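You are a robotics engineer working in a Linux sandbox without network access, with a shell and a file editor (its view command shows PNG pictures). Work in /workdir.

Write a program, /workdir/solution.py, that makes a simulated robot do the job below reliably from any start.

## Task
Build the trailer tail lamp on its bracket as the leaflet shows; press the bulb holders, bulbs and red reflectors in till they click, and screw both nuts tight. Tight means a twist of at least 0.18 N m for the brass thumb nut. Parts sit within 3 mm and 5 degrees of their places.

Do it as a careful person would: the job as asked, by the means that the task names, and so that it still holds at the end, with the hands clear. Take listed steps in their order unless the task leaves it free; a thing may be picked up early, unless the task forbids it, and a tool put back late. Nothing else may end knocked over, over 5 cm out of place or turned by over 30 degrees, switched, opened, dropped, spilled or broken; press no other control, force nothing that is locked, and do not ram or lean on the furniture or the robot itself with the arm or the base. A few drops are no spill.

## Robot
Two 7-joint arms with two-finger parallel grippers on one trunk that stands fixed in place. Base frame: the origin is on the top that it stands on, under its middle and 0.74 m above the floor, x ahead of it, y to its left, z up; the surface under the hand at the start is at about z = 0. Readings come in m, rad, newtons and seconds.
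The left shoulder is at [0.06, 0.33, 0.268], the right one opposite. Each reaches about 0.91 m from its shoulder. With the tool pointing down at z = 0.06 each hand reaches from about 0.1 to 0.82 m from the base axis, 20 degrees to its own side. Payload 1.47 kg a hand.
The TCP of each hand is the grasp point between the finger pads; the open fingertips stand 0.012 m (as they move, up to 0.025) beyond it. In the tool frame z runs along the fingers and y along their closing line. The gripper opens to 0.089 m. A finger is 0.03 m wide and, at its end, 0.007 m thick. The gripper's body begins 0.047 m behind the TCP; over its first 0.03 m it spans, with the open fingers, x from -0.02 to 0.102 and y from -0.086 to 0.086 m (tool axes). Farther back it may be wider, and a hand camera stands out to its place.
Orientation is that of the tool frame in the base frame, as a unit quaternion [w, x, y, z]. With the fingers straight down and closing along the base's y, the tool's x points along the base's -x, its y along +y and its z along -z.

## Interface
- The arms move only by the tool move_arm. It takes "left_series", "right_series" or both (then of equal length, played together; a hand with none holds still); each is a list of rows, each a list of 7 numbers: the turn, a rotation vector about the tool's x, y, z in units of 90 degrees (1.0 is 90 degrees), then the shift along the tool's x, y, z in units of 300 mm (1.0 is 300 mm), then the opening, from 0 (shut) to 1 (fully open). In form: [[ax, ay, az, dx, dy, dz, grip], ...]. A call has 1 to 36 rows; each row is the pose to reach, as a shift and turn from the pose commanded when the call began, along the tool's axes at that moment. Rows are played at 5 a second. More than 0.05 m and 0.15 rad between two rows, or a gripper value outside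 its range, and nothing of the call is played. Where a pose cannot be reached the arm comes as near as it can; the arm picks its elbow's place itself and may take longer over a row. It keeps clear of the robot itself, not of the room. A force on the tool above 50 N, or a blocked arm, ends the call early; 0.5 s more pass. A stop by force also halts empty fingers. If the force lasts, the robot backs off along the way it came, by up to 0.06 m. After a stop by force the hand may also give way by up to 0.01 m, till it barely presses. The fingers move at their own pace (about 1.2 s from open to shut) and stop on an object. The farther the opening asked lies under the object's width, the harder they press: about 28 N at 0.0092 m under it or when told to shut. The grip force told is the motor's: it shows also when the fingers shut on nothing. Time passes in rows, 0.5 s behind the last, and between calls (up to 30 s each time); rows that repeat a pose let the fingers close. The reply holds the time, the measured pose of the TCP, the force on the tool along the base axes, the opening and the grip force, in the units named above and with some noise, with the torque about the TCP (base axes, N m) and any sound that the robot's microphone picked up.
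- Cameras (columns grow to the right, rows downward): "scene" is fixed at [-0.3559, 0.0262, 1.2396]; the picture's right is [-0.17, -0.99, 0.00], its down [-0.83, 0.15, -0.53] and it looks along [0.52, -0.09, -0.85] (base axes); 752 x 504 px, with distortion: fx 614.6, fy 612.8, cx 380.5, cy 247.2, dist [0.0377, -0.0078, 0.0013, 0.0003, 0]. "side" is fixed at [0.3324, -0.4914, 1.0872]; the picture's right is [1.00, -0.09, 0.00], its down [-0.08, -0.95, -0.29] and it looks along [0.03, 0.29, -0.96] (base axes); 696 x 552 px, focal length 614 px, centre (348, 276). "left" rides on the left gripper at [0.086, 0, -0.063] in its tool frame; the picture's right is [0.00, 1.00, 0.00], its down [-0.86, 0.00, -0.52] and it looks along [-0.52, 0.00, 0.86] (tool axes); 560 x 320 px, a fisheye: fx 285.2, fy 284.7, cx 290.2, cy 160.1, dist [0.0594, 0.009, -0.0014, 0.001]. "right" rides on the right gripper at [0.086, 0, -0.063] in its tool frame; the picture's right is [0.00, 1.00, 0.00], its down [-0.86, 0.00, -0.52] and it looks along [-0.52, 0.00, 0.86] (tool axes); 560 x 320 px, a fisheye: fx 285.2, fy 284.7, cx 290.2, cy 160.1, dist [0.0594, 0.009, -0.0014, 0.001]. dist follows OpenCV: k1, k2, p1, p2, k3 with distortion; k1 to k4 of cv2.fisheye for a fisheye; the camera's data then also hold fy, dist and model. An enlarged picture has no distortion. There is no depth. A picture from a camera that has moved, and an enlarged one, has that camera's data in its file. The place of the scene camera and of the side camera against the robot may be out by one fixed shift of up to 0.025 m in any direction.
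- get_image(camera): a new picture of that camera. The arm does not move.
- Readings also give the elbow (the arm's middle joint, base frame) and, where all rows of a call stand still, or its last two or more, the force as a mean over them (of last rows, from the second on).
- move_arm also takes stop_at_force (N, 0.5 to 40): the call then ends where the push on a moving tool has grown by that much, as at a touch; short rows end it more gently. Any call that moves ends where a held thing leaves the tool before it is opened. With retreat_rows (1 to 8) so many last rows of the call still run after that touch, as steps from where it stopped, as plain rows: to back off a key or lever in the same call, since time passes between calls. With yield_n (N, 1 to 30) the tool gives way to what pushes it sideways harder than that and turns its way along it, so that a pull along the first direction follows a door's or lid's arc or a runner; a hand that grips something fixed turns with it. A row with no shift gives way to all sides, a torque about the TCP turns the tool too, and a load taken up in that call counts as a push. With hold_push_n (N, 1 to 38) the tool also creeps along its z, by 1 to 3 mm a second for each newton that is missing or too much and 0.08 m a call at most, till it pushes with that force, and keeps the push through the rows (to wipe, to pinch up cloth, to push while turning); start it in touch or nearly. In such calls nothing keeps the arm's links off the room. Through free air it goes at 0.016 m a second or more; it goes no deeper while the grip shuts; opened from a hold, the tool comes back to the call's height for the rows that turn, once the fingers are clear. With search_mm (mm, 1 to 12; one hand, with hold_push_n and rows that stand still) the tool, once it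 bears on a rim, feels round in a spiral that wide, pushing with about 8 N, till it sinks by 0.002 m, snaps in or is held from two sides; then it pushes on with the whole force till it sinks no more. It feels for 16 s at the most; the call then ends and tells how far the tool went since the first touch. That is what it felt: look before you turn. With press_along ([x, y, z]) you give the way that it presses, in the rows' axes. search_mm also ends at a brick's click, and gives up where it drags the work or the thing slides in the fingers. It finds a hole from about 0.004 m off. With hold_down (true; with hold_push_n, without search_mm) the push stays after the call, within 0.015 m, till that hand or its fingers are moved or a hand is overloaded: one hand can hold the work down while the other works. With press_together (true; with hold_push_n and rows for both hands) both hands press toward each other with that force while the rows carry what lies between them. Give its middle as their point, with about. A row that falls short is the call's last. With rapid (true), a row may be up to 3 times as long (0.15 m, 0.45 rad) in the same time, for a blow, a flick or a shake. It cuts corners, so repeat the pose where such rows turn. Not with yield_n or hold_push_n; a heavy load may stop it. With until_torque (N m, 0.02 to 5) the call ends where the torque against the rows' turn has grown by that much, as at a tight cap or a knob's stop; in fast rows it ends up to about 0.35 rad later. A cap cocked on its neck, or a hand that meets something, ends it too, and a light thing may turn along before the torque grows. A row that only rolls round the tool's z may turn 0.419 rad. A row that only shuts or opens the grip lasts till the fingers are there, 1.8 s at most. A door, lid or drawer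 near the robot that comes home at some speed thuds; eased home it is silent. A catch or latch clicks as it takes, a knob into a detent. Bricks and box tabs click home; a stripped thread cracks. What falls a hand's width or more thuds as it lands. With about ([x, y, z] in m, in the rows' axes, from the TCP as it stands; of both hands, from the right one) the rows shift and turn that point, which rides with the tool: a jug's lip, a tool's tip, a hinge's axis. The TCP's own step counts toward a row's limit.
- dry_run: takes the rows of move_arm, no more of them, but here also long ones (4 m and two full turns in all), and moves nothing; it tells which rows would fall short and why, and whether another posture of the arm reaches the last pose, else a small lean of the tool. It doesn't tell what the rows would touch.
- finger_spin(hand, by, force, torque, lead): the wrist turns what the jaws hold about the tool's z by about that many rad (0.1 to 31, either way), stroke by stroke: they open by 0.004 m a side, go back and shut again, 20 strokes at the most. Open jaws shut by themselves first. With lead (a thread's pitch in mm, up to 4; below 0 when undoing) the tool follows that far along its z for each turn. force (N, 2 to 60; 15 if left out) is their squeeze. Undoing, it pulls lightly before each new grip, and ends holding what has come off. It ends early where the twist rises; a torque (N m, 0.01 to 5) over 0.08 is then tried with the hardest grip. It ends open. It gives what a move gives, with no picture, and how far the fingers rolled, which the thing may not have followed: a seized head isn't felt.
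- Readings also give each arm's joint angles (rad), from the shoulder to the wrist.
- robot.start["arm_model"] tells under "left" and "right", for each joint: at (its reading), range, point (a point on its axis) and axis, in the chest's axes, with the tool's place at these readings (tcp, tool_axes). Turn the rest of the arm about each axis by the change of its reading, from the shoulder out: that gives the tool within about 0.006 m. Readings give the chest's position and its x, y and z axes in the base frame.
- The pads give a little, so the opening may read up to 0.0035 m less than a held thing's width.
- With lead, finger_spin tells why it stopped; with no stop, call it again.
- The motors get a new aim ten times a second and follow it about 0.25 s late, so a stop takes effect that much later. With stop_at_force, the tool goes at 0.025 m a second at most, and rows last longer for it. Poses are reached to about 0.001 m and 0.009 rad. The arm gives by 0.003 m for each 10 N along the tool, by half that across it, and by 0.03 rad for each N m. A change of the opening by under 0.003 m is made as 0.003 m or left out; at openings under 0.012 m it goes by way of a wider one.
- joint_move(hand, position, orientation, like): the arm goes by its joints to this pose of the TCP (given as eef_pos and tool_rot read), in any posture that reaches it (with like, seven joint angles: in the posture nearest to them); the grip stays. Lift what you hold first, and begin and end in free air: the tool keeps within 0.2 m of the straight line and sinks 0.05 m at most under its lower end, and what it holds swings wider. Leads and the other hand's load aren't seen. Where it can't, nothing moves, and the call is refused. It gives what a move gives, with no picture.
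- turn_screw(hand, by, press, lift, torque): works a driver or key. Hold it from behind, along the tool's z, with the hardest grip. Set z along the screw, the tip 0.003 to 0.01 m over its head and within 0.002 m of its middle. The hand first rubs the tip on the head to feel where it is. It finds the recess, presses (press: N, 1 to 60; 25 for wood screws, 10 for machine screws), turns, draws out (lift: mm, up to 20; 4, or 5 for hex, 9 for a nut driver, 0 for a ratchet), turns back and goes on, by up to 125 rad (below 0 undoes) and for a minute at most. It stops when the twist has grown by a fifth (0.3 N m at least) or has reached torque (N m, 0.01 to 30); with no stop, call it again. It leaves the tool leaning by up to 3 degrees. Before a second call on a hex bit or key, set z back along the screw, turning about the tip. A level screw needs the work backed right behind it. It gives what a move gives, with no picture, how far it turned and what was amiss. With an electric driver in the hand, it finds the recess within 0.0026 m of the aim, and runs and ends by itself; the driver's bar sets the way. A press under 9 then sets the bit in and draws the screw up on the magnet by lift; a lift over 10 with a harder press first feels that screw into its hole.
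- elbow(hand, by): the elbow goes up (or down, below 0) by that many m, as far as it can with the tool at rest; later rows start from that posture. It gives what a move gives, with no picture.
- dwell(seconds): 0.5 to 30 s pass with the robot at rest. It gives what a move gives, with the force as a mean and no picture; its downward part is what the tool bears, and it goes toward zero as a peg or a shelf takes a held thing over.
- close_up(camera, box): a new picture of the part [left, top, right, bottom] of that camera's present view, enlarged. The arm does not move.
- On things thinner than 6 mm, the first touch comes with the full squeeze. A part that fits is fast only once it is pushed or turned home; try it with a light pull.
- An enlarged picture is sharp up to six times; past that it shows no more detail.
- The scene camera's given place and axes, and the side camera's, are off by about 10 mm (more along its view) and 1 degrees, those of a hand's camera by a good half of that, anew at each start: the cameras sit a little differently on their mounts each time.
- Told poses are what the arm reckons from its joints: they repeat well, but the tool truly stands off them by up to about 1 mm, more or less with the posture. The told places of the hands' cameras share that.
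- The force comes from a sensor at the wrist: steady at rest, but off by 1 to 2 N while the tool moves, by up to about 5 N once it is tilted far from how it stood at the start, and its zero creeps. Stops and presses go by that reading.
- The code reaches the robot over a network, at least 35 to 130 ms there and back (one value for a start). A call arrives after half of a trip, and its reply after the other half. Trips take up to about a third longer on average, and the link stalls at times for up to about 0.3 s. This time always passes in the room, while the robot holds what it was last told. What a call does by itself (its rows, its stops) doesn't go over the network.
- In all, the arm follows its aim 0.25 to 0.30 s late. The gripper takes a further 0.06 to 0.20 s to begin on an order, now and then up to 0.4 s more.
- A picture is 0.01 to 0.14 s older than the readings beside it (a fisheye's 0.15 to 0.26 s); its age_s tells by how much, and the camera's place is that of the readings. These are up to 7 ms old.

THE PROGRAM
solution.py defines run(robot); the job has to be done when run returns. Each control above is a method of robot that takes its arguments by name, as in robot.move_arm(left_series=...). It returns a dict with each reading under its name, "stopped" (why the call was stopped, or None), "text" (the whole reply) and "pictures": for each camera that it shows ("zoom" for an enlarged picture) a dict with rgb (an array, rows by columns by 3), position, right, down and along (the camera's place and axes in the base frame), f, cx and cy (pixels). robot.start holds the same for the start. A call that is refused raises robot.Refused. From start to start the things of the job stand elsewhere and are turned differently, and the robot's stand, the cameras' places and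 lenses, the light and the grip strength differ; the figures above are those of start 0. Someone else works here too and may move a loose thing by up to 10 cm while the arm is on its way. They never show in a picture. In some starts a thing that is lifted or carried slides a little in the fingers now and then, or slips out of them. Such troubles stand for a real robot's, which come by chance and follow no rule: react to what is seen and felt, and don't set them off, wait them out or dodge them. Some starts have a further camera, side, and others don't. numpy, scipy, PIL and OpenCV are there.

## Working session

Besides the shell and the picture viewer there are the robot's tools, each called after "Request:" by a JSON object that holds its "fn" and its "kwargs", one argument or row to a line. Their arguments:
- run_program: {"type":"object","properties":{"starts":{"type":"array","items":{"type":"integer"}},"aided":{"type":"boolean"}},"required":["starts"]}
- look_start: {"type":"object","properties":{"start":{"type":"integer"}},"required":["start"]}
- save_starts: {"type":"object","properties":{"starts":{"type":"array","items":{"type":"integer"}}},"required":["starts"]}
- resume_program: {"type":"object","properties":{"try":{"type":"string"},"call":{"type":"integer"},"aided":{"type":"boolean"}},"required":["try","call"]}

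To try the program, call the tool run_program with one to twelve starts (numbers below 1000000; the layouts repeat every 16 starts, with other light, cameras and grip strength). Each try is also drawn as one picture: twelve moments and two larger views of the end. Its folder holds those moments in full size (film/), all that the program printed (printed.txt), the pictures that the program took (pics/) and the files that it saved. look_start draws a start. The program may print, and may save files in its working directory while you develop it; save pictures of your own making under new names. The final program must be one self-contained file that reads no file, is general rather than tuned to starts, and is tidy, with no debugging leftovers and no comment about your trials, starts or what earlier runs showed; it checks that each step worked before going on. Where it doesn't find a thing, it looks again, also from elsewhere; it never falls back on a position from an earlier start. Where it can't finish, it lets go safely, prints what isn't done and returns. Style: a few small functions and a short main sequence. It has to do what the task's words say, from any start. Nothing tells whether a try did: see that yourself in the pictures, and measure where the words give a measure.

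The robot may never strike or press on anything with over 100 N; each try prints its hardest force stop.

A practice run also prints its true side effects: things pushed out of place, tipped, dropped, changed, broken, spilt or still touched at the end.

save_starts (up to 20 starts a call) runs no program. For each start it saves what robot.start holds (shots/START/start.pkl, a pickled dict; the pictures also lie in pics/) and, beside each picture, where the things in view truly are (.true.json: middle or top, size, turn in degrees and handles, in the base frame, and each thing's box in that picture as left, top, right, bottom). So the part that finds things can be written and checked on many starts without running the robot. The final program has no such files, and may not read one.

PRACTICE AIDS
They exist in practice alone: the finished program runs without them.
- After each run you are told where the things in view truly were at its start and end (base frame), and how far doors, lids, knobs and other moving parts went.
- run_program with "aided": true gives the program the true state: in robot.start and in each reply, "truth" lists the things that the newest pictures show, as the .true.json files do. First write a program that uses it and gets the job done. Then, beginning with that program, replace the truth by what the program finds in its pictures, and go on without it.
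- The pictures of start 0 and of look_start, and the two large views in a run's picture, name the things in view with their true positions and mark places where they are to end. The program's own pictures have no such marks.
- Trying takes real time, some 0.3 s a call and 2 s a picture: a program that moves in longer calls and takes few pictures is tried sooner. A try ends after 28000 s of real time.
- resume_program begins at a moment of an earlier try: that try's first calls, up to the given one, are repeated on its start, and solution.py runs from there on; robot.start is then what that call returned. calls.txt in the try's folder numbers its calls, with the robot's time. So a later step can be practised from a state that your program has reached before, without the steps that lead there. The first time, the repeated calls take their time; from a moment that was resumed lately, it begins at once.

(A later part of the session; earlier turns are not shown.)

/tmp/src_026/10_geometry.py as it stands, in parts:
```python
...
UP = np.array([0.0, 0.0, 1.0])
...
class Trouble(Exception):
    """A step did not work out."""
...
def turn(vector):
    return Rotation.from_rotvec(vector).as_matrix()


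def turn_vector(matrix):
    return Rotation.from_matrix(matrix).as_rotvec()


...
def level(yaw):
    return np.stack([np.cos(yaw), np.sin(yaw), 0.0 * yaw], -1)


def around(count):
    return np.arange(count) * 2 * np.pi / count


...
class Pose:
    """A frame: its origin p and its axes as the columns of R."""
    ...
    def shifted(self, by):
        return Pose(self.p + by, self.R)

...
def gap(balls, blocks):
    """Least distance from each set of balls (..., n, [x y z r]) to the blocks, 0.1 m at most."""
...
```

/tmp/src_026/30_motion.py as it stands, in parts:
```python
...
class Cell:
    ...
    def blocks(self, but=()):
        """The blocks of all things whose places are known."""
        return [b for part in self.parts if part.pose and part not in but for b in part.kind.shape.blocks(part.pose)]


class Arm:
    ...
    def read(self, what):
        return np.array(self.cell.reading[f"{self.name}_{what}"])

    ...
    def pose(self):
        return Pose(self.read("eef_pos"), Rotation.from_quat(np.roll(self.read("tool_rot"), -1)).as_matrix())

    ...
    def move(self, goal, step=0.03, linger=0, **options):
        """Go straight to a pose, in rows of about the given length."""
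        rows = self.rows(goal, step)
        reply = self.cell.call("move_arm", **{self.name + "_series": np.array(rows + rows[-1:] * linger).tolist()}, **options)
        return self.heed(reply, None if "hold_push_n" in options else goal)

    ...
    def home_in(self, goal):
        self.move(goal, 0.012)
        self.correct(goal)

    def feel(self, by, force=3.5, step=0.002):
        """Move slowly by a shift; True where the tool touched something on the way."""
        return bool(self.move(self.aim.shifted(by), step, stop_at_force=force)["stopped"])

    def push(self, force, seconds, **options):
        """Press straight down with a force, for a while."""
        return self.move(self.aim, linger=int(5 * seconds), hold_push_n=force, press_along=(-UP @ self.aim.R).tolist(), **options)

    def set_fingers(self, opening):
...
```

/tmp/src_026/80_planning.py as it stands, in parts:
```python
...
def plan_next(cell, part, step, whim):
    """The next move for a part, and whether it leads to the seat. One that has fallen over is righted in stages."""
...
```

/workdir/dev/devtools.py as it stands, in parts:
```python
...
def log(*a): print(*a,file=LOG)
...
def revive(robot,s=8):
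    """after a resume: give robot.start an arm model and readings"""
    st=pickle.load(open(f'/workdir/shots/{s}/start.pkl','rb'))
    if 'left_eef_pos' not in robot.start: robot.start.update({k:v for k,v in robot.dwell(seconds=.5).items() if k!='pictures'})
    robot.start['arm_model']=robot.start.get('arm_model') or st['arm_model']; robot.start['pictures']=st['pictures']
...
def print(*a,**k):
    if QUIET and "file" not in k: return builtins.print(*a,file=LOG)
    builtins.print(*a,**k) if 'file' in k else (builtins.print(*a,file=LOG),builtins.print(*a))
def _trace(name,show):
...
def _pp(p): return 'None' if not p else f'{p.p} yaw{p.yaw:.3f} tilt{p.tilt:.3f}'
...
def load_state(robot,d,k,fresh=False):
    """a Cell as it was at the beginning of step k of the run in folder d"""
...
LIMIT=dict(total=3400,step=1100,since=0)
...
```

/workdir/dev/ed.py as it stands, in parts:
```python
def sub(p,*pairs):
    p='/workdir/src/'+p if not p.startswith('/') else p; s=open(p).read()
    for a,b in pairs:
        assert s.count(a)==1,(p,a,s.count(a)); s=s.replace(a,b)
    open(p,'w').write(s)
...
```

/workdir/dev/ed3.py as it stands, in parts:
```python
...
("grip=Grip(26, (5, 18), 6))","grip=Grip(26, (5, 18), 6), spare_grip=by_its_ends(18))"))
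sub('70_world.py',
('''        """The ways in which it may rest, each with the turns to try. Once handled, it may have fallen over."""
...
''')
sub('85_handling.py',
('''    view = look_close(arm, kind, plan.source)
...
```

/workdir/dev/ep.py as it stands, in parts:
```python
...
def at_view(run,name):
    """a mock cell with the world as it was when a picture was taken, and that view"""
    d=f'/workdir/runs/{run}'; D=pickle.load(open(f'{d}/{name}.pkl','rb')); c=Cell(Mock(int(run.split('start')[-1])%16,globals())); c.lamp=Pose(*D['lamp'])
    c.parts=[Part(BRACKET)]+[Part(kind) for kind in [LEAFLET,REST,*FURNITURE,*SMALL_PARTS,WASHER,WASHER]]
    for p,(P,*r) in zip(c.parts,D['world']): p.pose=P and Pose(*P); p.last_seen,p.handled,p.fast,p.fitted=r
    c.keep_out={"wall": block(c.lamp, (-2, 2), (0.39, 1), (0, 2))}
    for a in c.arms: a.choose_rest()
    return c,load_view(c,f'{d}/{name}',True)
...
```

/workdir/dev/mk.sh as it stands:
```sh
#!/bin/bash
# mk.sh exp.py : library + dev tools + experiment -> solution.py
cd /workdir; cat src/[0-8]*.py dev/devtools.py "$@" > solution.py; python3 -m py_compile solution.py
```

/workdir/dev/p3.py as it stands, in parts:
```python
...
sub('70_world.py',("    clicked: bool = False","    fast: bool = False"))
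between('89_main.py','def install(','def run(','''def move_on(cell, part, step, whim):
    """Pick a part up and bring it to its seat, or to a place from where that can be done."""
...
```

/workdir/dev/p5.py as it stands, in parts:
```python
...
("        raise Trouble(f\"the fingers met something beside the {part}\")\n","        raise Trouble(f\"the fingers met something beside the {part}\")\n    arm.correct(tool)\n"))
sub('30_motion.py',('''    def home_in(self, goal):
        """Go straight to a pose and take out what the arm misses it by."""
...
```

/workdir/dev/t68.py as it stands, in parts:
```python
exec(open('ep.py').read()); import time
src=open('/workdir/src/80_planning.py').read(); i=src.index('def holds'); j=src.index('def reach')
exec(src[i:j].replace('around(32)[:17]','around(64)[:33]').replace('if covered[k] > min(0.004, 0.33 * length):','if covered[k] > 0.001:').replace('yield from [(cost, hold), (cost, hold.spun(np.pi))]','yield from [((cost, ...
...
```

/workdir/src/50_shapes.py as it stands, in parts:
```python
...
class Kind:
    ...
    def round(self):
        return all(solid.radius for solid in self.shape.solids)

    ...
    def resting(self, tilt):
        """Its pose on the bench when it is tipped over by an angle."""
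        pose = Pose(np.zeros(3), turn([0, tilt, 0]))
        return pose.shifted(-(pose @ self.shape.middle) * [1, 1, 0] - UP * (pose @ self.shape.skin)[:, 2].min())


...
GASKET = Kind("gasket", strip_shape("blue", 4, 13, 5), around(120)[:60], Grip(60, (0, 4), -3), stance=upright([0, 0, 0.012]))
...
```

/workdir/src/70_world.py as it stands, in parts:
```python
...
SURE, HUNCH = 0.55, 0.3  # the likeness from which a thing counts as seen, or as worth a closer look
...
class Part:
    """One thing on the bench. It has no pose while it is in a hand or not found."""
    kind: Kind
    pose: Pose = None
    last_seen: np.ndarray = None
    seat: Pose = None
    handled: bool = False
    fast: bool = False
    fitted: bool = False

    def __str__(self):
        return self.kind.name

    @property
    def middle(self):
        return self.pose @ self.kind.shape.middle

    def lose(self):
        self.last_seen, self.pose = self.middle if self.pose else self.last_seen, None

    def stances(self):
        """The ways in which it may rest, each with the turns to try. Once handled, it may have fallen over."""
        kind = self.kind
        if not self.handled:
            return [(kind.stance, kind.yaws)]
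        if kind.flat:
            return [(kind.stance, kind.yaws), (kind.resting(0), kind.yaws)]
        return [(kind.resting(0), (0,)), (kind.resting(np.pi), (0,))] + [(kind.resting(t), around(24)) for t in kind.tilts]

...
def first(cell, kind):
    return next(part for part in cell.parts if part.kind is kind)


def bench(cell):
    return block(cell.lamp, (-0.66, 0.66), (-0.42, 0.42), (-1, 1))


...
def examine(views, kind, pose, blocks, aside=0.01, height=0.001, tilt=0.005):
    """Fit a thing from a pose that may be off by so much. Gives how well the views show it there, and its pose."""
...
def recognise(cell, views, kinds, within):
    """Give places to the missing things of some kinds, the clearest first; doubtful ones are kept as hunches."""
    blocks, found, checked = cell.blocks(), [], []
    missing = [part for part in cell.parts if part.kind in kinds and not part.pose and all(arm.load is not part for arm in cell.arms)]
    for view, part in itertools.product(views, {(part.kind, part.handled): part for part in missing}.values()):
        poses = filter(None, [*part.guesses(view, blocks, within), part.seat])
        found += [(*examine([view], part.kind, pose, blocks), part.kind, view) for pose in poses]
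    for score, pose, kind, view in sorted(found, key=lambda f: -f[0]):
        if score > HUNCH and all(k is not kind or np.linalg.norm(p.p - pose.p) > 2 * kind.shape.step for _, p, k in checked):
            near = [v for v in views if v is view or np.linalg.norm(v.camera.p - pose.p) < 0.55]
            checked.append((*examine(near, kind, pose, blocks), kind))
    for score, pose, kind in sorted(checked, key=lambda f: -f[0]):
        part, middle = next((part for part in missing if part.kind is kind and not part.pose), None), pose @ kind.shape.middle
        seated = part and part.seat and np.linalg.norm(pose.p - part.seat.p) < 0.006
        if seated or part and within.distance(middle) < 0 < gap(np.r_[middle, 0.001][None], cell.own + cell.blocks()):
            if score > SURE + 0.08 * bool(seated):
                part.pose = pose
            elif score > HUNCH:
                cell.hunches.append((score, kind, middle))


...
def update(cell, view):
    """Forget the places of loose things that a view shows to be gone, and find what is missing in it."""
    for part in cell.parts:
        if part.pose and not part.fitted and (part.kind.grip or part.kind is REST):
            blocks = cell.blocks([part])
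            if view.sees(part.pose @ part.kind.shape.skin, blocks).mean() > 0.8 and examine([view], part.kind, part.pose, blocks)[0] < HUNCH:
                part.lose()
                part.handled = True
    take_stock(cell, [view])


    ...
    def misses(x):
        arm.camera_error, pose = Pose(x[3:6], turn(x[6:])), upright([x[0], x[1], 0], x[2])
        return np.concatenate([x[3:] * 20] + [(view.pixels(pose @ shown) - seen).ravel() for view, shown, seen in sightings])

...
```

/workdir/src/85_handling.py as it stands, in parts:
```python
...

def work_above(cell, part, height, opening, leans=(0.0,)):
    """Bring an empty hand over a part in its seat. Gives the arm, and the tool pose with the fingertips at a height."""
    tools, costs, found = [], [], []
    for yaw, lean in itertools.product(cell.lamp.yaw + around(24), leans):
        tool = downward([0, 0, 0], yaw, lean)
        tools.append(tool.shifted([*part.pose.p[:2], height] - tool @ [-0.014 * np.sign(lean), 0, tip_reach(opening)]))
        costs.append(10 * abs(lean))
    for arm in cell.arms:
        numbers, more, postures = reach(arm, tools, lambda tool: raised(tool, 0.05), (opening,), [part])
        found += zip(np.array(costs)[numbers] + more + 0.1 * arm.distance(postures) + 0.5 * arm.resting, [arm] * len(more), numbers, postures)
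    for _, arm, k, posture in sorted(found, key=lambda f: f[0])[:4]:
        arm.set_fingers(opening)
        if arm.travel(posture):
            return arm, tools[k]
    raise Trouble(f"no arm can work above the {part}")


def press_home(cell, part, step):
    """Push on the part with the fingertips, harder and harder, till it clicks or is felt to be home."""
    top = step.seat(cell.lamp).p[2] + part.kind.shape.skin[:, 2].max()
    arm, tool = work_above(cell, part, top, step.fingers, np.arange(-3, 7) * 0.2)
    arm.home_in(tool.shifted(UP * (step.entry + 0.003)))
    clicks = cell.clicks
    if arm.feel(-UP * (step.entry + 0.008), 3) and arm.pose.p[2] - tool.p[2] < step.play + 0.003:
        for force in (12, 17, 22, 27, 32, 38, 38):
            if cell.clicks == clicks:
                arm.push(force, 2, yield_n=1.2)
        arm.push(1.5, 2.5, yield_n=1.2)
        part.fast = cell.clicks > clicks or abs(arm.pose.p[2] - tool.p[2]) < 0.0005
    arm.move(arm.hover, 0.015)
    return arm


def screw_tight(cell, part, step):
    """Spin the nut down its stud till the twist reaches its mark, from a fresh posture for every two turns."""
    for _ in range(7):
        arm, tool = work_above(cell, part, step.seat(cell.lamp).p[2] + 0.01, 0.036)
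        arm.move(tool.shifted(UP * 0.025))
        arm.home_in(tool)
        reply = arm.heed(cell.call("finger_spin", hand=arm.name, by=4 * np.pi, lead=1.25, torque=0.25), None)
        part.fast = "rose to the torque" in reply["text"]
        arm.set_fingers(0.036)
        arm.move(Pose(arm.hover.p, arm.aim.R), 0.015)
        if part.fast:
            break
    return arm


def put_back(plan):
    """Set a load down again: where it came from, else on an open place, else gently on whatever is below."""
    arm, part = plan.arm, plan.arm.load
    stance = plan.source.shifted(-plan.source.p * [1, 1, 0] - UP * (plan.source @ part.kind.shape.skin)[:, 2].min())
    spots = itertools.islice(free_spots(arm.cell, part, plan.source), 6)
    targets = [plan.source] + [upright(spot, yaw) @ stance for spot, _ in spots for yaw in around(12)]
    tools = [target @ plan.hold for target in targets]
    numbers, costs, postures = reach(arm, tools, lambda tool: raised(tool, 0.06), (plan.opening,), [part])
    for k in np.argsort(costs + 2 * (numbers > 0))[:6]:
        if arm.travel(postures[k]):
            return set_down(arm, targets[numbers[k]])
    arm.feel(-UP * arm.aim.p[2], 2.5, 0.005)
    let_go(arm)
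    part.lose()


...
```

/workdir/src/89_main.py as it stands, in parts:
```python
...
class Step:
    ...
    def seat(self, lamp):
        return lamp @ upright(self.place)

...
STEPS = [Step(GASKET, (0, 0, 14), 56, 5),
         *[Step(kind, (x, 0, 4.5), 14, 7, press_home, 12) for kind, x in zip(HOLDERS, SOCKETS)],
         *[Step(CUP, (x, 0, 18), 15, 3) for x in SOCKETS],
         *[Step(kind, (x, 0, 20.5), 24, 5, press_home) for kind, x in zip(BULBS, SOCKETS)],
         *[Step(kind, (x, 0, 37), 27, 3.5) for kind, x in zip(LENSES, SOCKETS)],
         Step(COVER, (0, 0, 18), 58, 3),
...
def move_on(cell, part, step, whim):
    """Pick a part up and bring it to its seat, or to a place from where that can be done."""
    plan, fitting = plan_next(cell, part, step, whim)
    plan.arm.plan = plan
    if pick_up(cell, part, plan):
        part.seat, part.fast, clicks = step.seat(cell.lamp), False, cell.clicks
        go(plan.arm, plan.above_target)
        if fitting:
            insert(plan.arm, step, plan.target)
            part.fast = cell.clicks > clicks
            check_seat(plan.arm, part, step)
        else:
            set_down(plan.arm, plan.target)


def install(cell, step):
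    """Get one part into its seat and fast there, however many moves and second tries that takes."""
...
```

View /tmp/a.png

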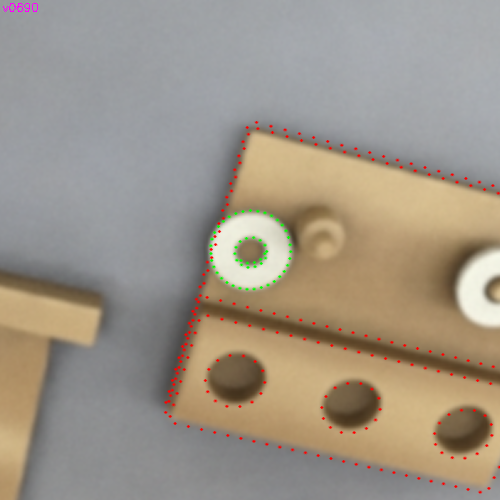

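```bash
cd /workdir/dev && export OMP_NUM_THREADS=1 OPENBLAS_NUM_THREADS=1 && cat > /tmp/e.py <<'EOF'
exec(open('/workdir/dev/ed.py').read())
sub('70_world.py',('''    fitted: bool = False

''','''    fitted: bool = False
    misses: list = field(default_factory=list)

'''),('''    def stances(self):
''','''    def miss(self):
        """Note that it could not be taken where it seemed to be."""
        self.misses.append(self.middle)
        self.lose()

    def misses_at(self, point):
        return sum(np.linalg.norm(point - miss) < 0.02 for miss in self.misses)

    def stances(self):
'''),('''            if score > SURE + 0.08 * bool(seated):
''','''            if score > SURE + 0.08 * bool(seated) + 0.1 * max(0, part.misses_at(middle) - 2):
'''))
sub('80_planning.py',('''    part.lose()
    raise Trouble(f"no arm can take''','''    part.miss()
    raise Trouble(f"no arm can take'''))
sub('30_motion.py',('''    def push(self, force, seconds, **options):
        """Press straight down with a force, for a while."""
        return self.move(self.aim, linger=int(5 * seconds), hold_push_n=force, press_along=(-UP @ self.aim.R).tolist(), **options)
''','''    def push(self, force, seconds, drag=0.0, **options):
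        """Press straight down with a force, for a while and along a drag."""
        return self.move(self.aim.shifted(drag), 0.003, int(5 * seconds), hold_push_n=force, press_along=(-UP @ self.aim.R).tolist(), **options)
'''))
sub('85_handling.py',('''        part.lose()
        raise Trouble(f"the fingers met''','''        part.miss()
        raise Trouble(f"the fingers met'''),('''        part.lose()
        raise Trouble(f"the fingers did not''','''        part.miss()
        raise Trouble(f"the fingers did not'''),
('''def work_above(cell, part, height, opening, leans=(0.0,)):
    """Bring an empty hand over a part in its seat. Gives the arm, and the tool pose with the fingertips at a height."""
''','''def work_above(cell, part, point, opening, leans=(0.0,)):
    """Bring an empty hand over a part. Gives the arm, and the tool pose with the fingertips at a point."""
'''),('tool.shifted([*part.pose.p[:2], height] - tool @','tool.shifted(point - tool @'),
('work_above(cell, part, top, step.fingers','work_above(cell, part, [*part.pose.p[:2], top], step.fingers'),
('work_above(cell, part, step.seat(cell.lamp).p[2] + 0.01, 0.036)','work_above(cell, part, [*part.pose.p[:2], step.place[2] + 0.01], 0.036)'),
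('''def put_back(plan):''','''def drag_clear(cell, part):
    """Put the fingertips on a part that cannot be gripped where it is, and draw it toward more room."""
    balls, ways = part.kind.shape.balls(part.pose), level(around(16)) * 0.035
    walls = [b for b in cell.own + cell.blocks([part]) if b.top > balls[:, 2].min() + 0.002]
    room = [sum(gap(balls + [*(share * way), 0], walls) for share in (0.2, 0.5, 1.0)) for way in ways]
    part.misses.append(part.middle)
    arm, tool = work_above(cell, part, [*part.middle[:2], balls[:, 2].max()], 0.0, (0.0, -0.3, 0.3))
    part.handled = True
    part.lose()
    arm.home_in(tool.shifted(UP * 0.015))
    if arm.feel(-UP * 0.03, 2):
        arm.push(3, 1)
        arm.push(3, 0.5, ways[np.argmax(room + 0.01 * cell.random.random(16))])
    arm.move(arm.aim.shifted(UP * 0.05), 0.015)


def put_back(plan):'''))
sub('89_main.py',('''    plan, fitting = plan_next(cell, part, step, whim)
''','''    if part.misses_at(part.middle) % 3 == 2:
        return drag_clear(cell, part)
    plan, fitting = plan_next(cell, part, step, whim)
'''))
EOF
python3 /tmp/e.py; cat drop.py; cat e14.py; sed -n 120,200p devtools.py
```

```text
# practice only: let go of the load on the way, to exercise the recovery
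RNG=np.random.default_rng()
def fumble(arm,plan):
    a=arm.aim; b=arm.chain.poses(plan.above_target[None])[0]; way=b.p-a.p; n=np.linalg.norm(way[:2])
    mode=RNG.choice(['lift','early','early','late'])
    if mode=='late':
        nodes=arm.route(plan.above_target)
        if nodes:
            for q in nodes[:-1]: arm.swing(q)
            arm.swing(arm.joints+(nodes[-1]-arm.joints)*RNG.uniform(.4,.95))
    by=unit(way*[1,1,0])*.05+UP*.02 if mode=='early' else UP*.005
    rows=np.array(arm.rows(arm.aim.shifted(by),.012)); rows[1:,6]=min(1,(plan.width+.012)/FULL_OPEN); rows=np.r_[rows,rows[-1:].repeat(3,0)]
    if mode!='early': rows[:,6]=rows[-1,6]
    part=arm.load; log(f'@@@@ DROP {part} {mode} from {arm.pose@arm.in_hand.p}')
    arm.cell.call('move_arm',**{arm.name+'_series':rows.tolist()}); arm.aim=arm.pose; arm.hover=None
    arm.set_fingers(0)
_ptl=places_to_look
def places_to_look(cell,part): return itertools.islice(_ptl(cell,part),9) if part.handled else _ptl(cell,part)
def rescue(cell,part,step):
    dropped=False; troubles=0
    for _ in range(9):
        try:
            look_for(cell,part)
            log('@@ at',_pp(part.pose),part.middle)
            if dropped and step.holds(cell.lamp,part,.16): log('@@ in its seat')
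            plan,fitting=plan_next(cell,part,step,.3*troubles); arm=plan.arm; arm.plan=plan
            if pick_up(cell,part,plan):
                if not dropped:
                    dropped=True; part.seat=step.seat(cell.lamp); fumble(arm,plan)
                if fitting:
                    stance=part.kind.resting(0); spots=itertools.islice(free_spots(cell,part,plan.source),8)
                    targets=[upright(s,y)@stance for s,_ in spots for y in around(12)]
                    n,c,q=reach(arm,[t@plan.hold for t in targets],lambda t:raised(t,.06),(plan.width+.009,),[part])
                    if len(n) and arm.travel(q[np.argmin(c)]):
                        check_load(arm,2); set_down(arm,targets[n[np.argmin(c)]])
                    else: put_back(plan)
                    return 'OK'
                go(arm,plan.above_target); set_down(arm,plan.target)
        except (Trouble,cell.robot.Refused) as t:
            troubles+=1; recover(cell,t)
    return 'LOOP'
def run(robot):
    LIMIT.update(total=2600,step=9999); cell=Cell(robot)
    try:
        get_bearings(cell); done=set()
        order=[2,4,7,10,14,16,18,3,5,8,11,15,17,19,1,6,9,12]; RNG.shuffle(order); order.insert(RNG.integers(4,12),0); order.insert(RNG.integers(4,12),13)
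        for k in order:
            step=STEPS[k]; spare=[p for p in cell.parts if p.kind is step.kind and id(p) not in done and p.pose]
            if not spare: continue
            part=spare[0]; done.add(id(part)); t=cell.reading['clock']; log(f'#### STEP {k} {part} at call {cell.n} clock {t:.0f}')
            try: r=rescue(cell,part,step)
            except Stuck as e:
                r=f'STUCK {e}'
                if not part.pose: part.kind=Kind('gone',part.kind.shape); part.handled=False
            log(f'@@@@ RESULT {part}: {r} in {cell.reading["clock"]-t:.0f}s')
    except Watchdog: print('WATCHDOG')
QUIET.append(1)
    finally:
        if control not in('dwell','close_up'): pickle.dump(dict(n=self.n,control=control,hand=a.get('hand') or ('left' if 'left_series' in a else 'right'),args={k:v for k,v in a.items() if not k.endswith('series')},before=before,after=J(),text=text),REC); REC.flush()
Cell.call=_recorded
```

```bash
cd /workdir/dev && cat e15.py; echo ------; cat e13.py | head -30; echo -----; for r in 99 100 105 96; do echo == $r; grep -n "DROP\|slipped" ../runs/026_start$r/log.txt | tail -2; done; sed -n '683,692p' ../runs/026_start99/calls.txt | cut -c1-120; grep -A14 "DROP washer" ../runs/026_start99/log.txt | cut -c1-130
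```

```text
exec(open('/workdir/dev/e13.py').read().split('def run(')[0])
QUIET.append(1)
def run(robot):
    LIMIT.update(total=90000,step=90000)
    c=world(robot,'016_start38'); F=open('dry.pkl','wb'); peg=np.array([.1535,-.370,.008]); L,R=c.arms
    def tool(yaw,lean): 
        t=downward([0,0,0],yaw,lean); return t.shifted(peg+UP*(.002+.015*abs(np.sin(lean)))-t.R[:,2]*tip_reach(.04))
    def sweep(a,yaw,lean,tag):
        t=tool(yaw,lean); line=[t.shifted([.04,0,.04])]+[t.shifted([x,0,0]) for x in np.linspace(.036,-.032,35)]
        txt=dry(a,line,.049); pickle.dump(dict(tag=tag,arm=a.name,q=a.joints,other=a.other.joints,yaw=yaw,lean=lean,line=[(p.p,p.R) for p in line],text=txt),F); F.flush()
    def goto(a,t,want):
        q,_=a.postures([t]); q=q[[want(x) for x in q]]; q=q[np.argsort(a.awkwardness(q))]
        for x in q[:3]:
            if a.travel(x,3): return True
        log('cannot go'); return False
    L.set_fingers(.049); R.set_fingers(.049)
    for q0 in (None,.5,1.4):
        if q0 is not None: R.rest=R.rest.copy(); R.rest[0]=q0; R.resting=False
        for side in (0,1):
            if goto(L,tool(np.pi*side,.5 if side else -.5).shifted([.05,0,.08]),lambda x:True):
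                for lean in (.2,.3,.4,.5,.6):
                    for yaw in np.arange(-.5,.3,.125): sweep(L,yaw+np.pi*side,lean if side else -lean,q0)
    for yaw0 in around(6):
        if goto(R,tool(yaw0,0).shifted([.06,0,.1]),lambda x:abs(x[4])>2):
            for lean in (-.3,-.15,0,.15,.3):
                for yaw in yaw0+np.array([-.39,-.13,.13,.39]): sweep(R,yaw,lean,'fold')
------
import re
def world(robot,d):
    d='/workdir/runs/'+d; c=Cell(robot); c.n=0; c.lamp=Pose(*pickle.load(open(d+'/cal.pkl','rb'))['lamp'])
    c.parts=[Part(BRACKET,c.lamp)]+[Part(k) for k in [LEAFLET,REST,*FURNITURE,*SMALL_PARTS,WASHER,WASHER]]
    for p,(n,P) in zip(c.parts,pickle.load(open(d+'/stock.pkl','rb'))): p.pose=P and Pose(*P)
    c.keep_out={"wall": block(c.lamp, (-2, 2), (0.39, 1), (0, 2))}
    for a in c.arms: a.choose_rest()
    return c
def dry(a,poses,opening):
    rows=[[*(turn_vector(a.aim.R.T@g.R)/(np.pi/2)),*((g.p-a.aim.p)@a.aim.R/.3),opening/FULL_OPEN] for g in poses]
    try: return a.cell.robot.dry_run(**{a.name+'_series':np.array(rows).tolist()})['text']
    except a.cell.robot.Refused as e: return 'REFUSED '+str(e)
def run(robot):
    LIMIT.update(total=90000,step=90000)
    c=world(robot,'016_start38'); rng=np.random.default_rng(1); F=open('dry.pkl','wb'); foot=np.array([.06,-.33,0]); t0=time.time()
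    for k in range(36):
        a=c.arms[k>=18]
        while 1:
            bearing=rng.uniform(-.3,1.2) if k<18 else rng.uniform(-1.3,.6); yaw=rng.uniform(-np.pi,np.pi); lean=rng.choice([0,.3,.6,.9,1.1])*rng.choice([-1,1])
            t=downward(foot+level(bearing)*.2+UP*.14,yaw,lean)
            if lean and t.R[:,2]@level(bearing)>-.3*np.sin(abs(lean)): continue
            n,cost,q=reach(a,[t.shifted(-UP*.02)],[UP*.02],(.049,),[])
            if len(n) and cost.min()<2.5: break
        opening=rng.choice([.016,.049]); a.set_fingers(opening)
        try:
            if not a.travel(q[np.argmin(cost)],2): continue
        except Trouble as e: log(e); continue
        for j in range(14):
            z=rng.choice([.025,.035,.05,.08,.11]); y=yaw+rng.uniform(-.35,.35); l=lean+rng.uniform(-.15,.15); b=bearing+rng.uniform(-.2,.2); o=opening if j<11 else .089
            line=[downward(foot+level(b)*r+UP*z,y,l) for r in [.2,*np.linspace(.16,.075,35)]]
-----
== 99
863:@@@@ DROP washer early from [0.5363 0.4662 0.078 ]
866:the washer slipped out of the fingers; trying again
== 100
96:@@@@ DROP gasket early from [0.361  0.4296 0.0722]
99:the gasket slipped out of the fingers; trying again
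== 105
408:@@@@ DROP cup lift from [ 0.1863 -0.282   0.0263]
411:the cup slipped out of the fingers; trying again
== 96
1233:@@@@ DROP red lens early from [ 0.616  -0.4596  0.0606]
1236:the red lens slipped out of the fingers; trying again
683 1218.9 s dwell
684 1219.0 s close_up
685 1224.9 s move_arm
686 1225.7 s move_arm
687 1227.0 s joint_move
688 1228.1 s dwell
689 1228.2 s close_up
690 1234.5 s move_arm
691 1235.3 s move_arm
692 1236.5 s joint_move
@@@@ DROP washer early from [0.5363 0.4662 0.078 ]
  [684] 1213s move_ l  p[0.5262,0.4177,0.1202] F[0.0,0.4,-0.9] w0.0338 
  [685] 1214s move_ l  p[0.5262,0.4177,0.1202] F[0.0,0.4,-0.8] w0.0 
the washer slipped out of the fingers; trying again
  [686] 1215s move_ l  p[0.5264,0.418,0.1404] F[0.3,0.5,-1.3] w0.0 
  [687] 1216s move_ r  p[0.3644,-0.2998,0.6926] F[0.6,0.1,-0.4] w0.0284 
  [688] 1218s joint l  p[0.4907,0.439,0.2189] F[0.2,0.7,-0.8] w0.0 
  picture v0690
take_stock: missing  | hunches orange bulb 0.38 [0.712 0.774], orange bulb 0.38 [-0.253 -0.1  ], orange bulb 0.38 [0.875 0.152], o
@@ at [0.5344 0.4466 0.0054] yaw-0.000 tilt0.000 [0.5344 0.4466 0.0069]
plan_next raised Trouble: no arm can take the washer from where it seems to lie
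no arm can take the washer from where it seems to lie; trying again
  [691] 1225s move_ l  p[0.4906,0.4388,0.2186] F[0.1,0.6,-1.0] w0.0 
  [692] 1226s move_ r  p[0.3644,-0.2997,0.6926] F[0.5,-0.1,-0.3] w0.0284 
  [693] 1227s joint l  p[0.4994,0.467,0.2185] F[0.1,0.7,-0.9] w0.0 
```

```bash
cd /workdir/dev && for r in 96 105 108 102; do echo == $r; grep "#### STEP" ../runs/026_start$r/log.txt | tail -2; done; grep -A9 "DROP red lens" ../runs/026_start96/log.txt | grep picture; grep -A9 "DROP cup" ../runs/026_start108/log.txt | grep picture;  grep -A9 "DROP cup" ../runs/026_start105/log.txt | grep picture; grep -n "check_seat: nut" -B3 ../runs/026_start102/log.txt | grep "picture\|check_seat" | cut -c1-120| head -8
```

```text
== 96
#### STEP 10 orange lens at call 571 clock 1061
#### STEP 11 red lens at call 822 clock 1606
== 105
#### STEP 5 cup at call 304 clock 537
#### STEP 6 cup at call 327 clock 568
== 108
#### STEP 5 cup at call 240 clock 434
#### STEP 6 cup at call 264 clock 467
== 102
#### STEP 16 nut at call 834 clock 1416
#### STEP 17 nut at call 940 clock 1734
  picture v0839
  picture v0214
  picture v0286
  picture v0347
1115-  picture v0921
1116:check_seat: nut {'v0921': [0.34, 0.86, 0.87, 0.25]} (array([-0.3,  0.5,  8.1]), np.float64(0.0)) 
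1134-  picture v0940
1135:check_seat: nut {'v0940': [0.86, 0.87, 0.87, 0.24]} (array([0.5, 0.3, 0.7]), np.float64(0.0)) fast
1172-  picture v0973
1173:check_seat: nut {'v0973': [0.28, 0.83, 0.83, 0.08]} (array([-1.5, -2. ,  9. ]), np.float64(0.0)) 
```

```bash
cd /workdir/dev && cat > e17.py <<'EOF'
# practice only: go on from a picture of an earlier try
import glob, os
CASES=[('026_start99','v0690',14),('026_start100','v0089',0),('026_start105','v0347',6),('026_start108','v0286',6),('026_start96','v0839',11),('026_start102','v0973',17)]
if os.path.exists('/workdir/dev/cases.txt'): CASES+=[(a,b,int(c)) for a,b,c in (l.split() for l in open('/workdir/dev/cases.txt') if l.strip())]
_pn=plan_next
def plan_next(cell,part,step,whim):
    log('@@ at',_pp(part.pose),part.middle); return _pn(cell,part,step,whim)
_trace('drag_clear',lambda r,*a:'dragged')
def run(robot):
    revive(robot,0); r=robot.start
    def off(case):
        D=pickle.load(open(f'/workdir/runs/{case[0]}/{case[1]}.pkl','rb'))['reading']
        return np.abs(np.r_[D['left_eef_pos'],D['right_eef_pos']]-np.r_[r['left_eef_pos'],r['right_eef_pos']]).max()
    d,name,k=min(CASES,key=off); log('case',d,name,k,off((d,name)))
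    c=load_state(robot,d,k); D=pickle.load(open(f'/workdir/runs/{d}/{name}.pkl','rb')); c.n=int(name[1:])
    for p,(P,*x) in zip(c.parts,D['world']): p.pose=P and Pose(*P); p.last_seen,p.handled,p.fast,p.fitted=x
    for a in c.arms: a.aim,a.asked,a.resting=a.pose,a.opening,bool(np.abs(a.joints-a.rest).max()<.2)
    t=c.reading['clock']; LIMIT.update(total=t+900,step=900)
    try:
        for step in STEPS[k:k+(3 if k==17 else 1)]: install(c,step); print(step.kind.name,'fitted in',round(c.reading['clock']-t),'s')
    except (Stuck,Watchdog) as e: print('FAILED',repr(e))
EOF
./mk.sh dev/e17.py
```

```text
(no output)
```

Request:
{"fn": "resume_program", "kwargs": {
  "try": "026_start100",
  "call": 88
}}

```text
start 100: the program ran to its end; ended at 848 s after 354 calls; force stops 0; side effects: none; picture: runs/027_start100/film.png
truly, at the start (base frame, m): blue lamp gasket middle [0.361, 0.428, 0.014], turned 2.0 degrees; black lamp cover middle [0.473, -0.127, 0.017], turned -92.0 degrees; chrome reflector cup middle [0.102, -0.241, 0.013], turned 105.0 degrees; orange lamp lens middle [0.224, -0.049, 0.019], turned -153.0 degrees; chrome reflector cup middle [0.192, -0.16, 0.013], turned -156.0 degrees; red lamp lens middle [0.189, 0.052, 0.019], turned -163.0 degrees; chrome reflector cup middle [0.479, 0.213, 0.013], turned -67.0 degrees; white lamp lens middle [0.36, -0.186, 0.019], turned 15.0 degrees; nylon washer middle [0.25, 0.56, 0.02], turned -90.0 degrees; nylon washer middle [0.25, 0.51, 0.02], turned -90.0 degrees; orange bulb holder middle [0.238, 0.325, 0.014], turned 149.0 degrees; orange lamp bulb middle [0.382, 0.638, 0.01], turned 99.0 degrees; red bulb holder middle [0.502, 0.675, 0.014], turned 163.0 degrees; red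 lamp bulb middle [0.448, 0.562, 0.009], turned -4.0 degrees; white bulb holder middle [0.352, 0.59, 0.014], turned -16.0 degrees; white lamp bulb middle [0.142, 0.501, 0.009], turned 152.0 degrees
truly, at the end (base frame, m): blue lamp gasket middle [0.37, 0.201, 0.016], turned 89.0 degrees; black lamp cover middle [0.473, -0.127, 0.017], turned -92.0 degrees; chrome reflector cup middle [0.102, -0.241, 0.013], turned 105.0 degrees; orange lamp lens middle [0.224, -0.049, 0.019], turned -153.0 degrees; chrome reflector cup middle [0.192, -0.16, 0.013], turned -156.0 degrees; red lamp lens middle [0.189, 0.052, 0.019], turned -163.0 degrees; chrome reflector cup middle [0.479, 0.213, 0.013], turned -67.0 degrees; white lamp lens middle [0.36, -0.186, 0.019], turned 15.0 degrees; nylon washer middle [0.252, 0.57, 0.02], turned -92.0 degrees; nylon washer middle [0.251, 0.52, 0.02], turned -92.0 degrees; orange bulb holder middle [0.238, 0.325, 0.014], turned 149.0 degrees; orange lamp bulb middle [0.382, 0.638, 0.01], turned 99.0 degrees; red bulb holder middle [0.502, 0.675, 0.014], turned 163.0 degrees; red lamp bulb middle [0.448, 0.562, 0.009], turned -4.0 degrees; white bulb holder middle [0.352, 0.59, 0.014], turned -16.0 degrees; white lamp bulb middle [0.142, 0.501, 0.009], turned 152.0 degrees
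the fingers did not close on the gasket; trying again
the fingers did not close on the gasket; trying again
the fingers did not close on the gasket; trying again
no arm can take the gasket from where it seems to lie; trying again
the fingers did not close on the gasket; trying again
the fingers did not close on the gasket; trying again
the fingers did not close on the gasket; trying again
no arm can take the gasket from where it seems to lie; trying again
no arm can take the gasket from where it seems to lie; trying again
no arm can take the gasket from where it seems to lie; trying again
no arm can take the gasket from where it seems to lie; trying again
FAILED Stuck('the gasket could not be fitted')
```

```bash
cd /workdir/dev; grep -v "^  \[\|^  picture\|^examine" ../runs/027_start100/log.txt | sed 's/hold \[.*//; s/twist\[[^]]*\]//; s/take_stock: missing/miss/; s/0\.\([0-9][0-9][0-9]\)[0-9]/.\1/g' | cut -c1-140 | head -80
```

```text
case 026_start100 v0089 0 .0009999999999996696
#### STEP 0 gasket at call 89 clock 166
miss gasket's rest, gasket, orange bulb | hunches gasket 0.53 [0.363 0.405], gasket 0.32 [0.363 0.408], gasket 0.32 [0.425 0.406], gasket 0.
miss gasket's rest, gasket, orange bulb | hunches gasket 0.53 [0.363 0.405], gasket 0.32 [0.363 0.408], gasket 0.32 [0.425 0.406], gasket 0.
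miss gasket's rest, orange bulb | hunches gasket 0.32 [0.425 0.406], gasket 0.32 [0.425 0.406], orange bulb 0.34 [0.383 0.643], orange bulb 
@@ at [.363 .406 .012] yaw0.015 tilt0.000 [.363 .406 .014]
plan_next: == gasket FIT left cost0.0 slants 0.00 0.00 open0.078  from [.363 .406 .012] to [.370 .200 0.019 ] 
the fingers did not close on the gasket; trying again
miss gasket's rest, orange bulb | hunches orange bulb 0.34 [0.383 0.643], orange bulb 0.32 [0.336 0.274], orange bulb 0.45 [0.383 0.64 ], or
@@ at [.364 .396 .013] yaw0.024 tilt0.000 [.364 .396 .015]
plan_next: == gasket FIT left cost0.6 slants 0.20 0.20 open0.078  from [.364 .396 .013] to [.370 .200 0.019 ] 
the fingers did not close on the gasket; trying again
miss orange bulb | hunches orange bulb 0.34 [0.383 0.643], orange bulb 0.32 [0.336 0.274], orange bulb 0.45 [0.383 0.64 ], orange bulb 0.32 
drag_clear: dragged
miss gasket's rest, gasket, orange bulb | hunches orange bulb 0.34 [0.383 0.643], orange bulb 0.32 [0.336 0.274], orange bulb 0.45 [0.383 0.
miss gasket's rest, gasket, orange bulb | hunches orange bulb 0.34 [0.383 0.643], orange bulb 0.32 [0.336 0.274], orange bulb 0.45 [0.383 0.
miss orange bulb | hunches orange bulb 0.34 [0.383 0.643], orange bulb 0.32 [0.336 0.274], orange bulb 0.45 [0.383 0.64 ], orange bulb 0.32 
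@@ at [.372 0.405  .013] yaw-3.141 tilt0.000 [.372 0.405  .015]
plan_next: == gasket FIT left cost0.5 slants 0.00 0.00 open0.078  from [.372 0.405  .013] to [.370 .200 0.019 ] 
the fingers did not close on the gasket; trying again
miss orange bulb | hunches orange bulb 0.34 [0.383 0.643], orange bulb 0.32 [0.336 0.274], orange bulb 0.45 [0.383 0.64 ], orange bulb 0.32 
@@ at [.436 .390 .001] yaw-3.136 tilt0.000 [.436 .390 .003]
plan_next raised Trouble: no arm can take the gasket from where it seems to lie
no arm can take the gasket from where it seems to lie; trying again
miss gasket, orange bulb | hunches orange bulb 0.34 [0.383 0.643], orange bulb 0.32 [0.336 0.274], orange bulb 0.45 [0.383 0.64 ], orange bu
miss orange bulb | hunches orange bulb 0.34 [0.383 0.643], orange bulb 0.32 [0.336 0.274], orange bulb 0.45 [0.383 0.64 ], orange bulb 0.32 
@@ at [.376 .391 .013] yaw0.001 tilt0.000 [.376 .391 .015]
plan_next: == gasket FIT left cost0.8 slants 0.20 0.20 open0.078  from [.376 .391 .013] to [.370 .200 0.019 ] 
the fingers did not close on the gasket; trying again
miss gasket, orange bulb | hunches orange bulb 0.34 [0.383 0.643], orange bulb 0.32 [0.336 0.274], orange bulb 0.45 [0.383 0.64 ], orange bu
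miss gasket, orange bulb | hunches orange bulb 0.34 [0.383 0.643], orange bulb 0.32 [0.336 0.274], orange bulb 0.45 [0.383 0.64 ], orange bu
miss gasket, orange bulb | hunches orange bulb 0.34 [0.383 0.643], orange bulb 0.32 [0.336 0.274], orange bulb 0.45 [0.383 0.64 ], orange bu
miss orange bulb | hunches orange bulb 0.34 [0.383 0.643], orange bulb 0.32 [0.336 0.274], orange bulb 0.45 [0.383 0.64 ], orange bulb 0.32 
@@ at [.375 .391 .008] yaw0.001 tilt0.000 [.375 .391 .010]
plan_next: == gasket FIT left cost2.3 slants 0.20 0.20 open0.078  from [.375 .391 .008] to [.370 .200 0.019 ] 
the fingers did not close on the gasket; trying again
miss gasket, orange bulb | hunches orange bulb 0.34 [0.383 0.643], orange bulb 0.32 [0.336 0.274], orange bulb 0.45 [0.383 0.64 ], orange bu
miss gasket, orange bulb | hunches orange bulb 0.34 [0.383 0.643], orange bulb 0.32 [0.336 0.274], orange bulb 0.45 [0.383 0.64 ], orange bu
miss gasket, orange bulb | hunches orange bulb 0.34 [0.383 0.643], orange bulb 0.32 [0.336 0.274], orange bulb 0.45 [0.383 0.64 ], orange bu
miss gasket, orange bulb | hunches orange bulb 0.34 [0.383 0.643], orange bulb 0.32 [0.336 0.274], orange bulb 0.45 [0.383 0.64 ], orange bu
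miss gasket, orange bulb | hunches orange bulb 0.34 [0.383 0.643], orange bulb 0.32 [0.336 0.274], orange bulb 0.45 [0.383 0.64 ], orange bu
miss gasket, orange bulb | hunches orange bulb 0.34 [0.383 0.643], orange bulb 0.32 [0.336 0.274], orange bulb 0.45 [0.383 0.64 ], orange bu
miss orange bulb | hunches orange bulb 0.34 [0.383 0.643], orange bulb 0.32 [0.336 0.274], orange bulb 0.45 [0.383 0.64 ], orange bulb 0.32 
@@ at [.313 .391 .004] yaw-3.141 tilt0.000 [.313 .391 .006]
plan_next: == gasket RELAY left cost2.5 slants 0.20 0.20 open0.078  from [.313 .391 .004] to [.200 0.781  0.    ] 
drag_clear: dragged
miss gasket, orange bulb | hunches orange bulb 0.34 [0.383 0.643], orange bulb 0.32 [0.336 0.274], orange bulb 0.45 [0.383 0.64 ], orange bu
miss gasket, orange bulb | hunches orange bulb 0.34 [0.383 0.643], orange bulb 0.32 [0.336 0.274], orange bulb 0.45 [0.383 0.64 ], orange bu
miss gasket | hunches orange bulb 0.34 [0.383 0.643], orange bulb 0.32 [0.336 0.274], orange bulb 0.45 [0.383 0.64 ], orange bulb 0.32 [0.37
miss gasket | hunches orange bulb 0.34 [0.383 0.643], orange bulb 0.32 [0.336 0.274], orange bulb 0.45 [0.383 0.64 ], orange bulb 0.32 [0.37
miss gasket | hunches orange bulb 0.34 [0.383 0.643], orange bulb 0.32 [0.336 0.274], orange bulb 0.45 [0.383 0.64 ], orange bulb 0.32 [0.37
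miss gasket | hunches orange bulb 0.34 [0.383 0.643], orange bulb 0.32 [0.336 0.274], orange bulb 0.45 [0.383 0.64 ], orange bulb 0.32 [0.37
miss gasket | hunches orange bulb 0.34 [0.383 0.643], orange bulb 0.32 [0.336 0.274], orange bulb 0.45 [0.383 0.64 ], orange bulb 0.32 [0.37
miss gasket | hunches orange bulb 0.34 [0.383 0.643], orange bulb 0.32 [0.336 0.274], orange bulb 0.45 [0.383 0.64 ], orange bulb 0.32 [0.37
miss  | hunches orange bulb 0.34 [0.383 0.643], orange bulb 0.32 [0.336 0.274], orange bulb 0.45 [0.383 0.64 ], orange bulb 0.32 [0.376 0.61
@@ at [ 0.302   .401 -.000] yaw-0.028 tilt0.000 [0.302  .401 .001]
plan_next: == gasket FIT left cost4.8 slants 0.39 0.39 open0.078  from [ 0.302   .401 -.000] to [.370 .200 0.019 ] 
@@ at [.369 .399 .011] yaw3.114 tilt0.000 [.369 .399 .013]
plan_next: == gasket FIT left cost1.3 slants 0.00 0.00 open0.078  from [.369 .399 .011] to [.370 .200 0.019 ] 
the fingers did not close on the gasket; trying again
miss  | hunches orange bulb 0.34 [0.383 0.643], orange bulb 0.32 [0.336 0.274], orange bulb 0.45 [0.383 0.64 ], orange bulb 0.32 [0.376 0.61
@@ at [.432 .392 .001] yaw-3.133 tilt0.000 [.432 .392 .003]
plan_next: == gasket FIT left cost2.6 slants 0.20 0.20 open0.078  from [.432 .392 .001] to [.370 .200 0.019 ] 
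@@ at [.370 .392 .000] yaw0.003 tilt0.000 [.370 .392 .002]
plan_next raised Trouble: no arm can take the gasket from where it seems to lie
no arm can take the gasket from where it seems to lie; trying again
miss gasket, orange bulb | hunches orange bulb 0.34 [0.383 0.643], orange bulb 0.32 [0.336 0.274], orange bulb 0.45 [0.383 0.64 ], orange bu
miss gasket, orange bulb | hunches orange bulb 0.34 [0.383 0.643], orange bulb 0.32 [0.336 0.274], orange bulb 0.45 [0.383 0.64 ], orange bu
miss gasket, orange bulb | hunches orange bulb 0.34 [0.383 0.643], orange bulb 0.32 [0.336 0.274], orange bulb 0.45 [0.383 0.64 ], orange bu
miss gasket, orange bulb | hunches orange bulb 0.34 [0.383 0.643], orange bulb 0.32 [0.336 0.274], orange bulb 0.45 [0.383 0.64 ], orange bu
miss gasket | hunches orange bulb 0.34 [0.383 0.643], orange bulb 0.32 [0.336 0.274], orange bulb 0.45 [0.383 0.64 ], orange bulb 0.32 [0.37
miss gasket | hunches orange bulb 0.34 [0.383 0.643], orange bulb 0.32 [0.336 0.274], orange bulb 0.45 [0.383 0.64 ], orange bulb 0.32 [0.37
miss gasket | hunches orange bulb 0.34 [0.383 0.643], orange bulb 0.32 [0.336 0.274], orange bulb 0.45 [0.383 0.64 ], orange bulb 0.32 [0.37
miss gasket | hunches orange bulb 0.34 [0.383 0.643], orange bulb 0.32 [0.336 0.274], orange bulb 0.45 [0.383 0.64 ], orange bulb 0.32 [0.37
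miss gasket, orange bulb | hunches orange bulb 0.34 [0.383 0.643], orange bulb 0.32 [0.336 0.274], orange bulb 0.45 [0.383 0.64 ], orange bu
miss gasket | hunches orange bulb 0.34 [0.383 0.643], orange bulb 0.32 [0.336 0.274], orange bulb 0.45 [0.383 0.64 ], orange bulb 0.32 [0.37
miss gasket | hunches orange bulb 0.34 [0.383 0.643], orange bulb 0.32 [0.336 0.274], orange bulb 0.45 [0.383 0.64 ], orange bulb 0.32 [0.37
miss gasket, orange bulb | hunches orange bulb 0.34 [0.383 0.643], orange bulb 0.32 [0.336 0.274], orange bulb 0.45 [0.383 0.64 ], orange bu
miss gasket, orange bulb | hunches orange bulb 0.34 [0.383 0.643], orange bulb 0.32 [0.336 0.274], orange bulb 0.45 [0.383 0.64 ], orange bu
miss orange bulb | hunches orange bulb 0.34 [0.383 0.643], orange bulb 0.32 [0.336 0.274], orange bulb 0.45 [0.383 0.64 ], orange bulb 0.32 
```

```bash
cd /workdir/dev && export OMP_NUM_THREADS=1 OPENBLAS_NUM_THREADS=1 && cat > /tmp/e.py <<'EOF'
exec(open('/workdir/dev/ed.py').read())
sub('70_world.py',('''            return [(kind.stance, kind.yaws), (kind.resting(0), kind.yaws)]
''','''            leaning = [] if kind.round else [(Pose(UP * 0.006, turn([0.2, 0, 0])), around(120))]
            return [(kind.stance, kind.yaws), (kind.resting(0), kind.yaws), *leaning]
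'''))
sub('85_handling.py',('''and draw it toward more room."""''','''and draw it downhill or toward more room."""'''),
('''    room = [sum(gap(balls + [*(share * way), 0], walls) for share in (0.2, 0.5, 1.0)) for way in ways]
''','''    merit = [sum(gap(balls + [*(share * way), 0], walls) for share in (0.2, 0.5, 1.0)) for way in ways]
    merit += 0.01 * cell.random.random(16) + 10 * part.kind.flat * ways @ part.pose.R[:, 2]
'''),('ways[np.argmax(room + 0.01 * cell.random.random(16))]','ways[np.argmax(merit)]'),
('    merit = [sum(gap(balls + [*(share * way), 0], walls) for share in (0.2, 0.5, 1.0)) for way in ways]','    merit = sum(gap(balls + share * np.c_[ways, np.zeros(16)][:, None], walls) for share in (0.2, 0.5, 1.0))'))
EOF
python3 /tmp/e.py; cat > t76.py <<'EOF'
exec(open('ep.py').read()); import time
for n in ('v0089','v0093','v0104','v0108','v0119','v0123'):
    c,v=at_view('026_start100',n); p=first(c,GASKET); p.lose(); p.handled=True; t=time.time(); recognise(c,[v],[GASKET],bench(c))
    print(n,p.pose and (p.middle.round(3),turn_vector(p.pose.R).round(2),round(p.pose.tilt,2),round(examine([v],GASKET,p.pose,c.blocks([p]))[0],2)),round(time.time()-t))
for n in ('v0074',):
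    c,v=at_view('026_start100',n); p=first(c,GASKET); p.lose(); p.handled=True; t=time.time(); recognise(c,[v],[GASKET],bench(c))
    print(n,p.pose and (p.middle.round(3),round(p.pose.tilt,2)),round(time.time()-t))
EOF
timeout 500 python3 -u t76.py; ./mk.sh dev/e17.py
```

```text
v0089 (array([0.363, 0.407, 0.013]), array([0.35, 0.02, 0.02]), np.float64(0.35), np.float64(0.87)) 1
v0093 (array([0.363, 0.407, 0.013]), array([0.35, 0.01, 0.01]), np.float64(0.35), np.float64(0.83)) 1
v0104 (array([0.364, 0.398, 0.011]), array([0.28, 0.01, 0.02]), np.float64(0.28), np.float64(0.88)) 1
v0108 (array([0.365, 0.398, 0.012]), array([0.28, 0.01, 0.02]), np.float64(0.28), np.float64(0.84)) 1
v0119 (array([0.368, 0.391, 0.011]), array([-0.01,  0.35, -3.12]), np.float64(0.23), np.float64(0.9)) 1
v0123 (array([0.367, 0.391, 0.011]), array([0.27, 0.01, 0.  ]), np.float64(0.27), np.float64(0.82)) 1
v0074 (array([0.362, 0.429, 0.015]), np.float64(0.0)) 1
```

```bash
cd /workdir/dev && sed -i 's/Pose(UP \* 0.006, turn(\[0.2, 0, 0\]))/Pose(UP * 0.008, turn([0.25, 0, 0]))/' ../src/70_world.py && ./mk.sh dev/e17.py && cat > lg2.sh <<'EOF'
#!/bin/bash
# short log of a run
grep -v "^  \[\|^  picture\|^examine\|^lamp_in" /workdir/runs/$1/log.txt | sed 's/hold \[.*//; s/twist\[[^]]*\]//; s/take_stock: missing/miss/; s/plan_next: //; s/np.float64//g; s/0\.\([0-9][0-9][0-9]\)[0-9]/.\1/g; s/  */ /g' | cut -c1-${2:-130}
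EOF
chmod +x lg2.sh
```

```text
(no output)
```

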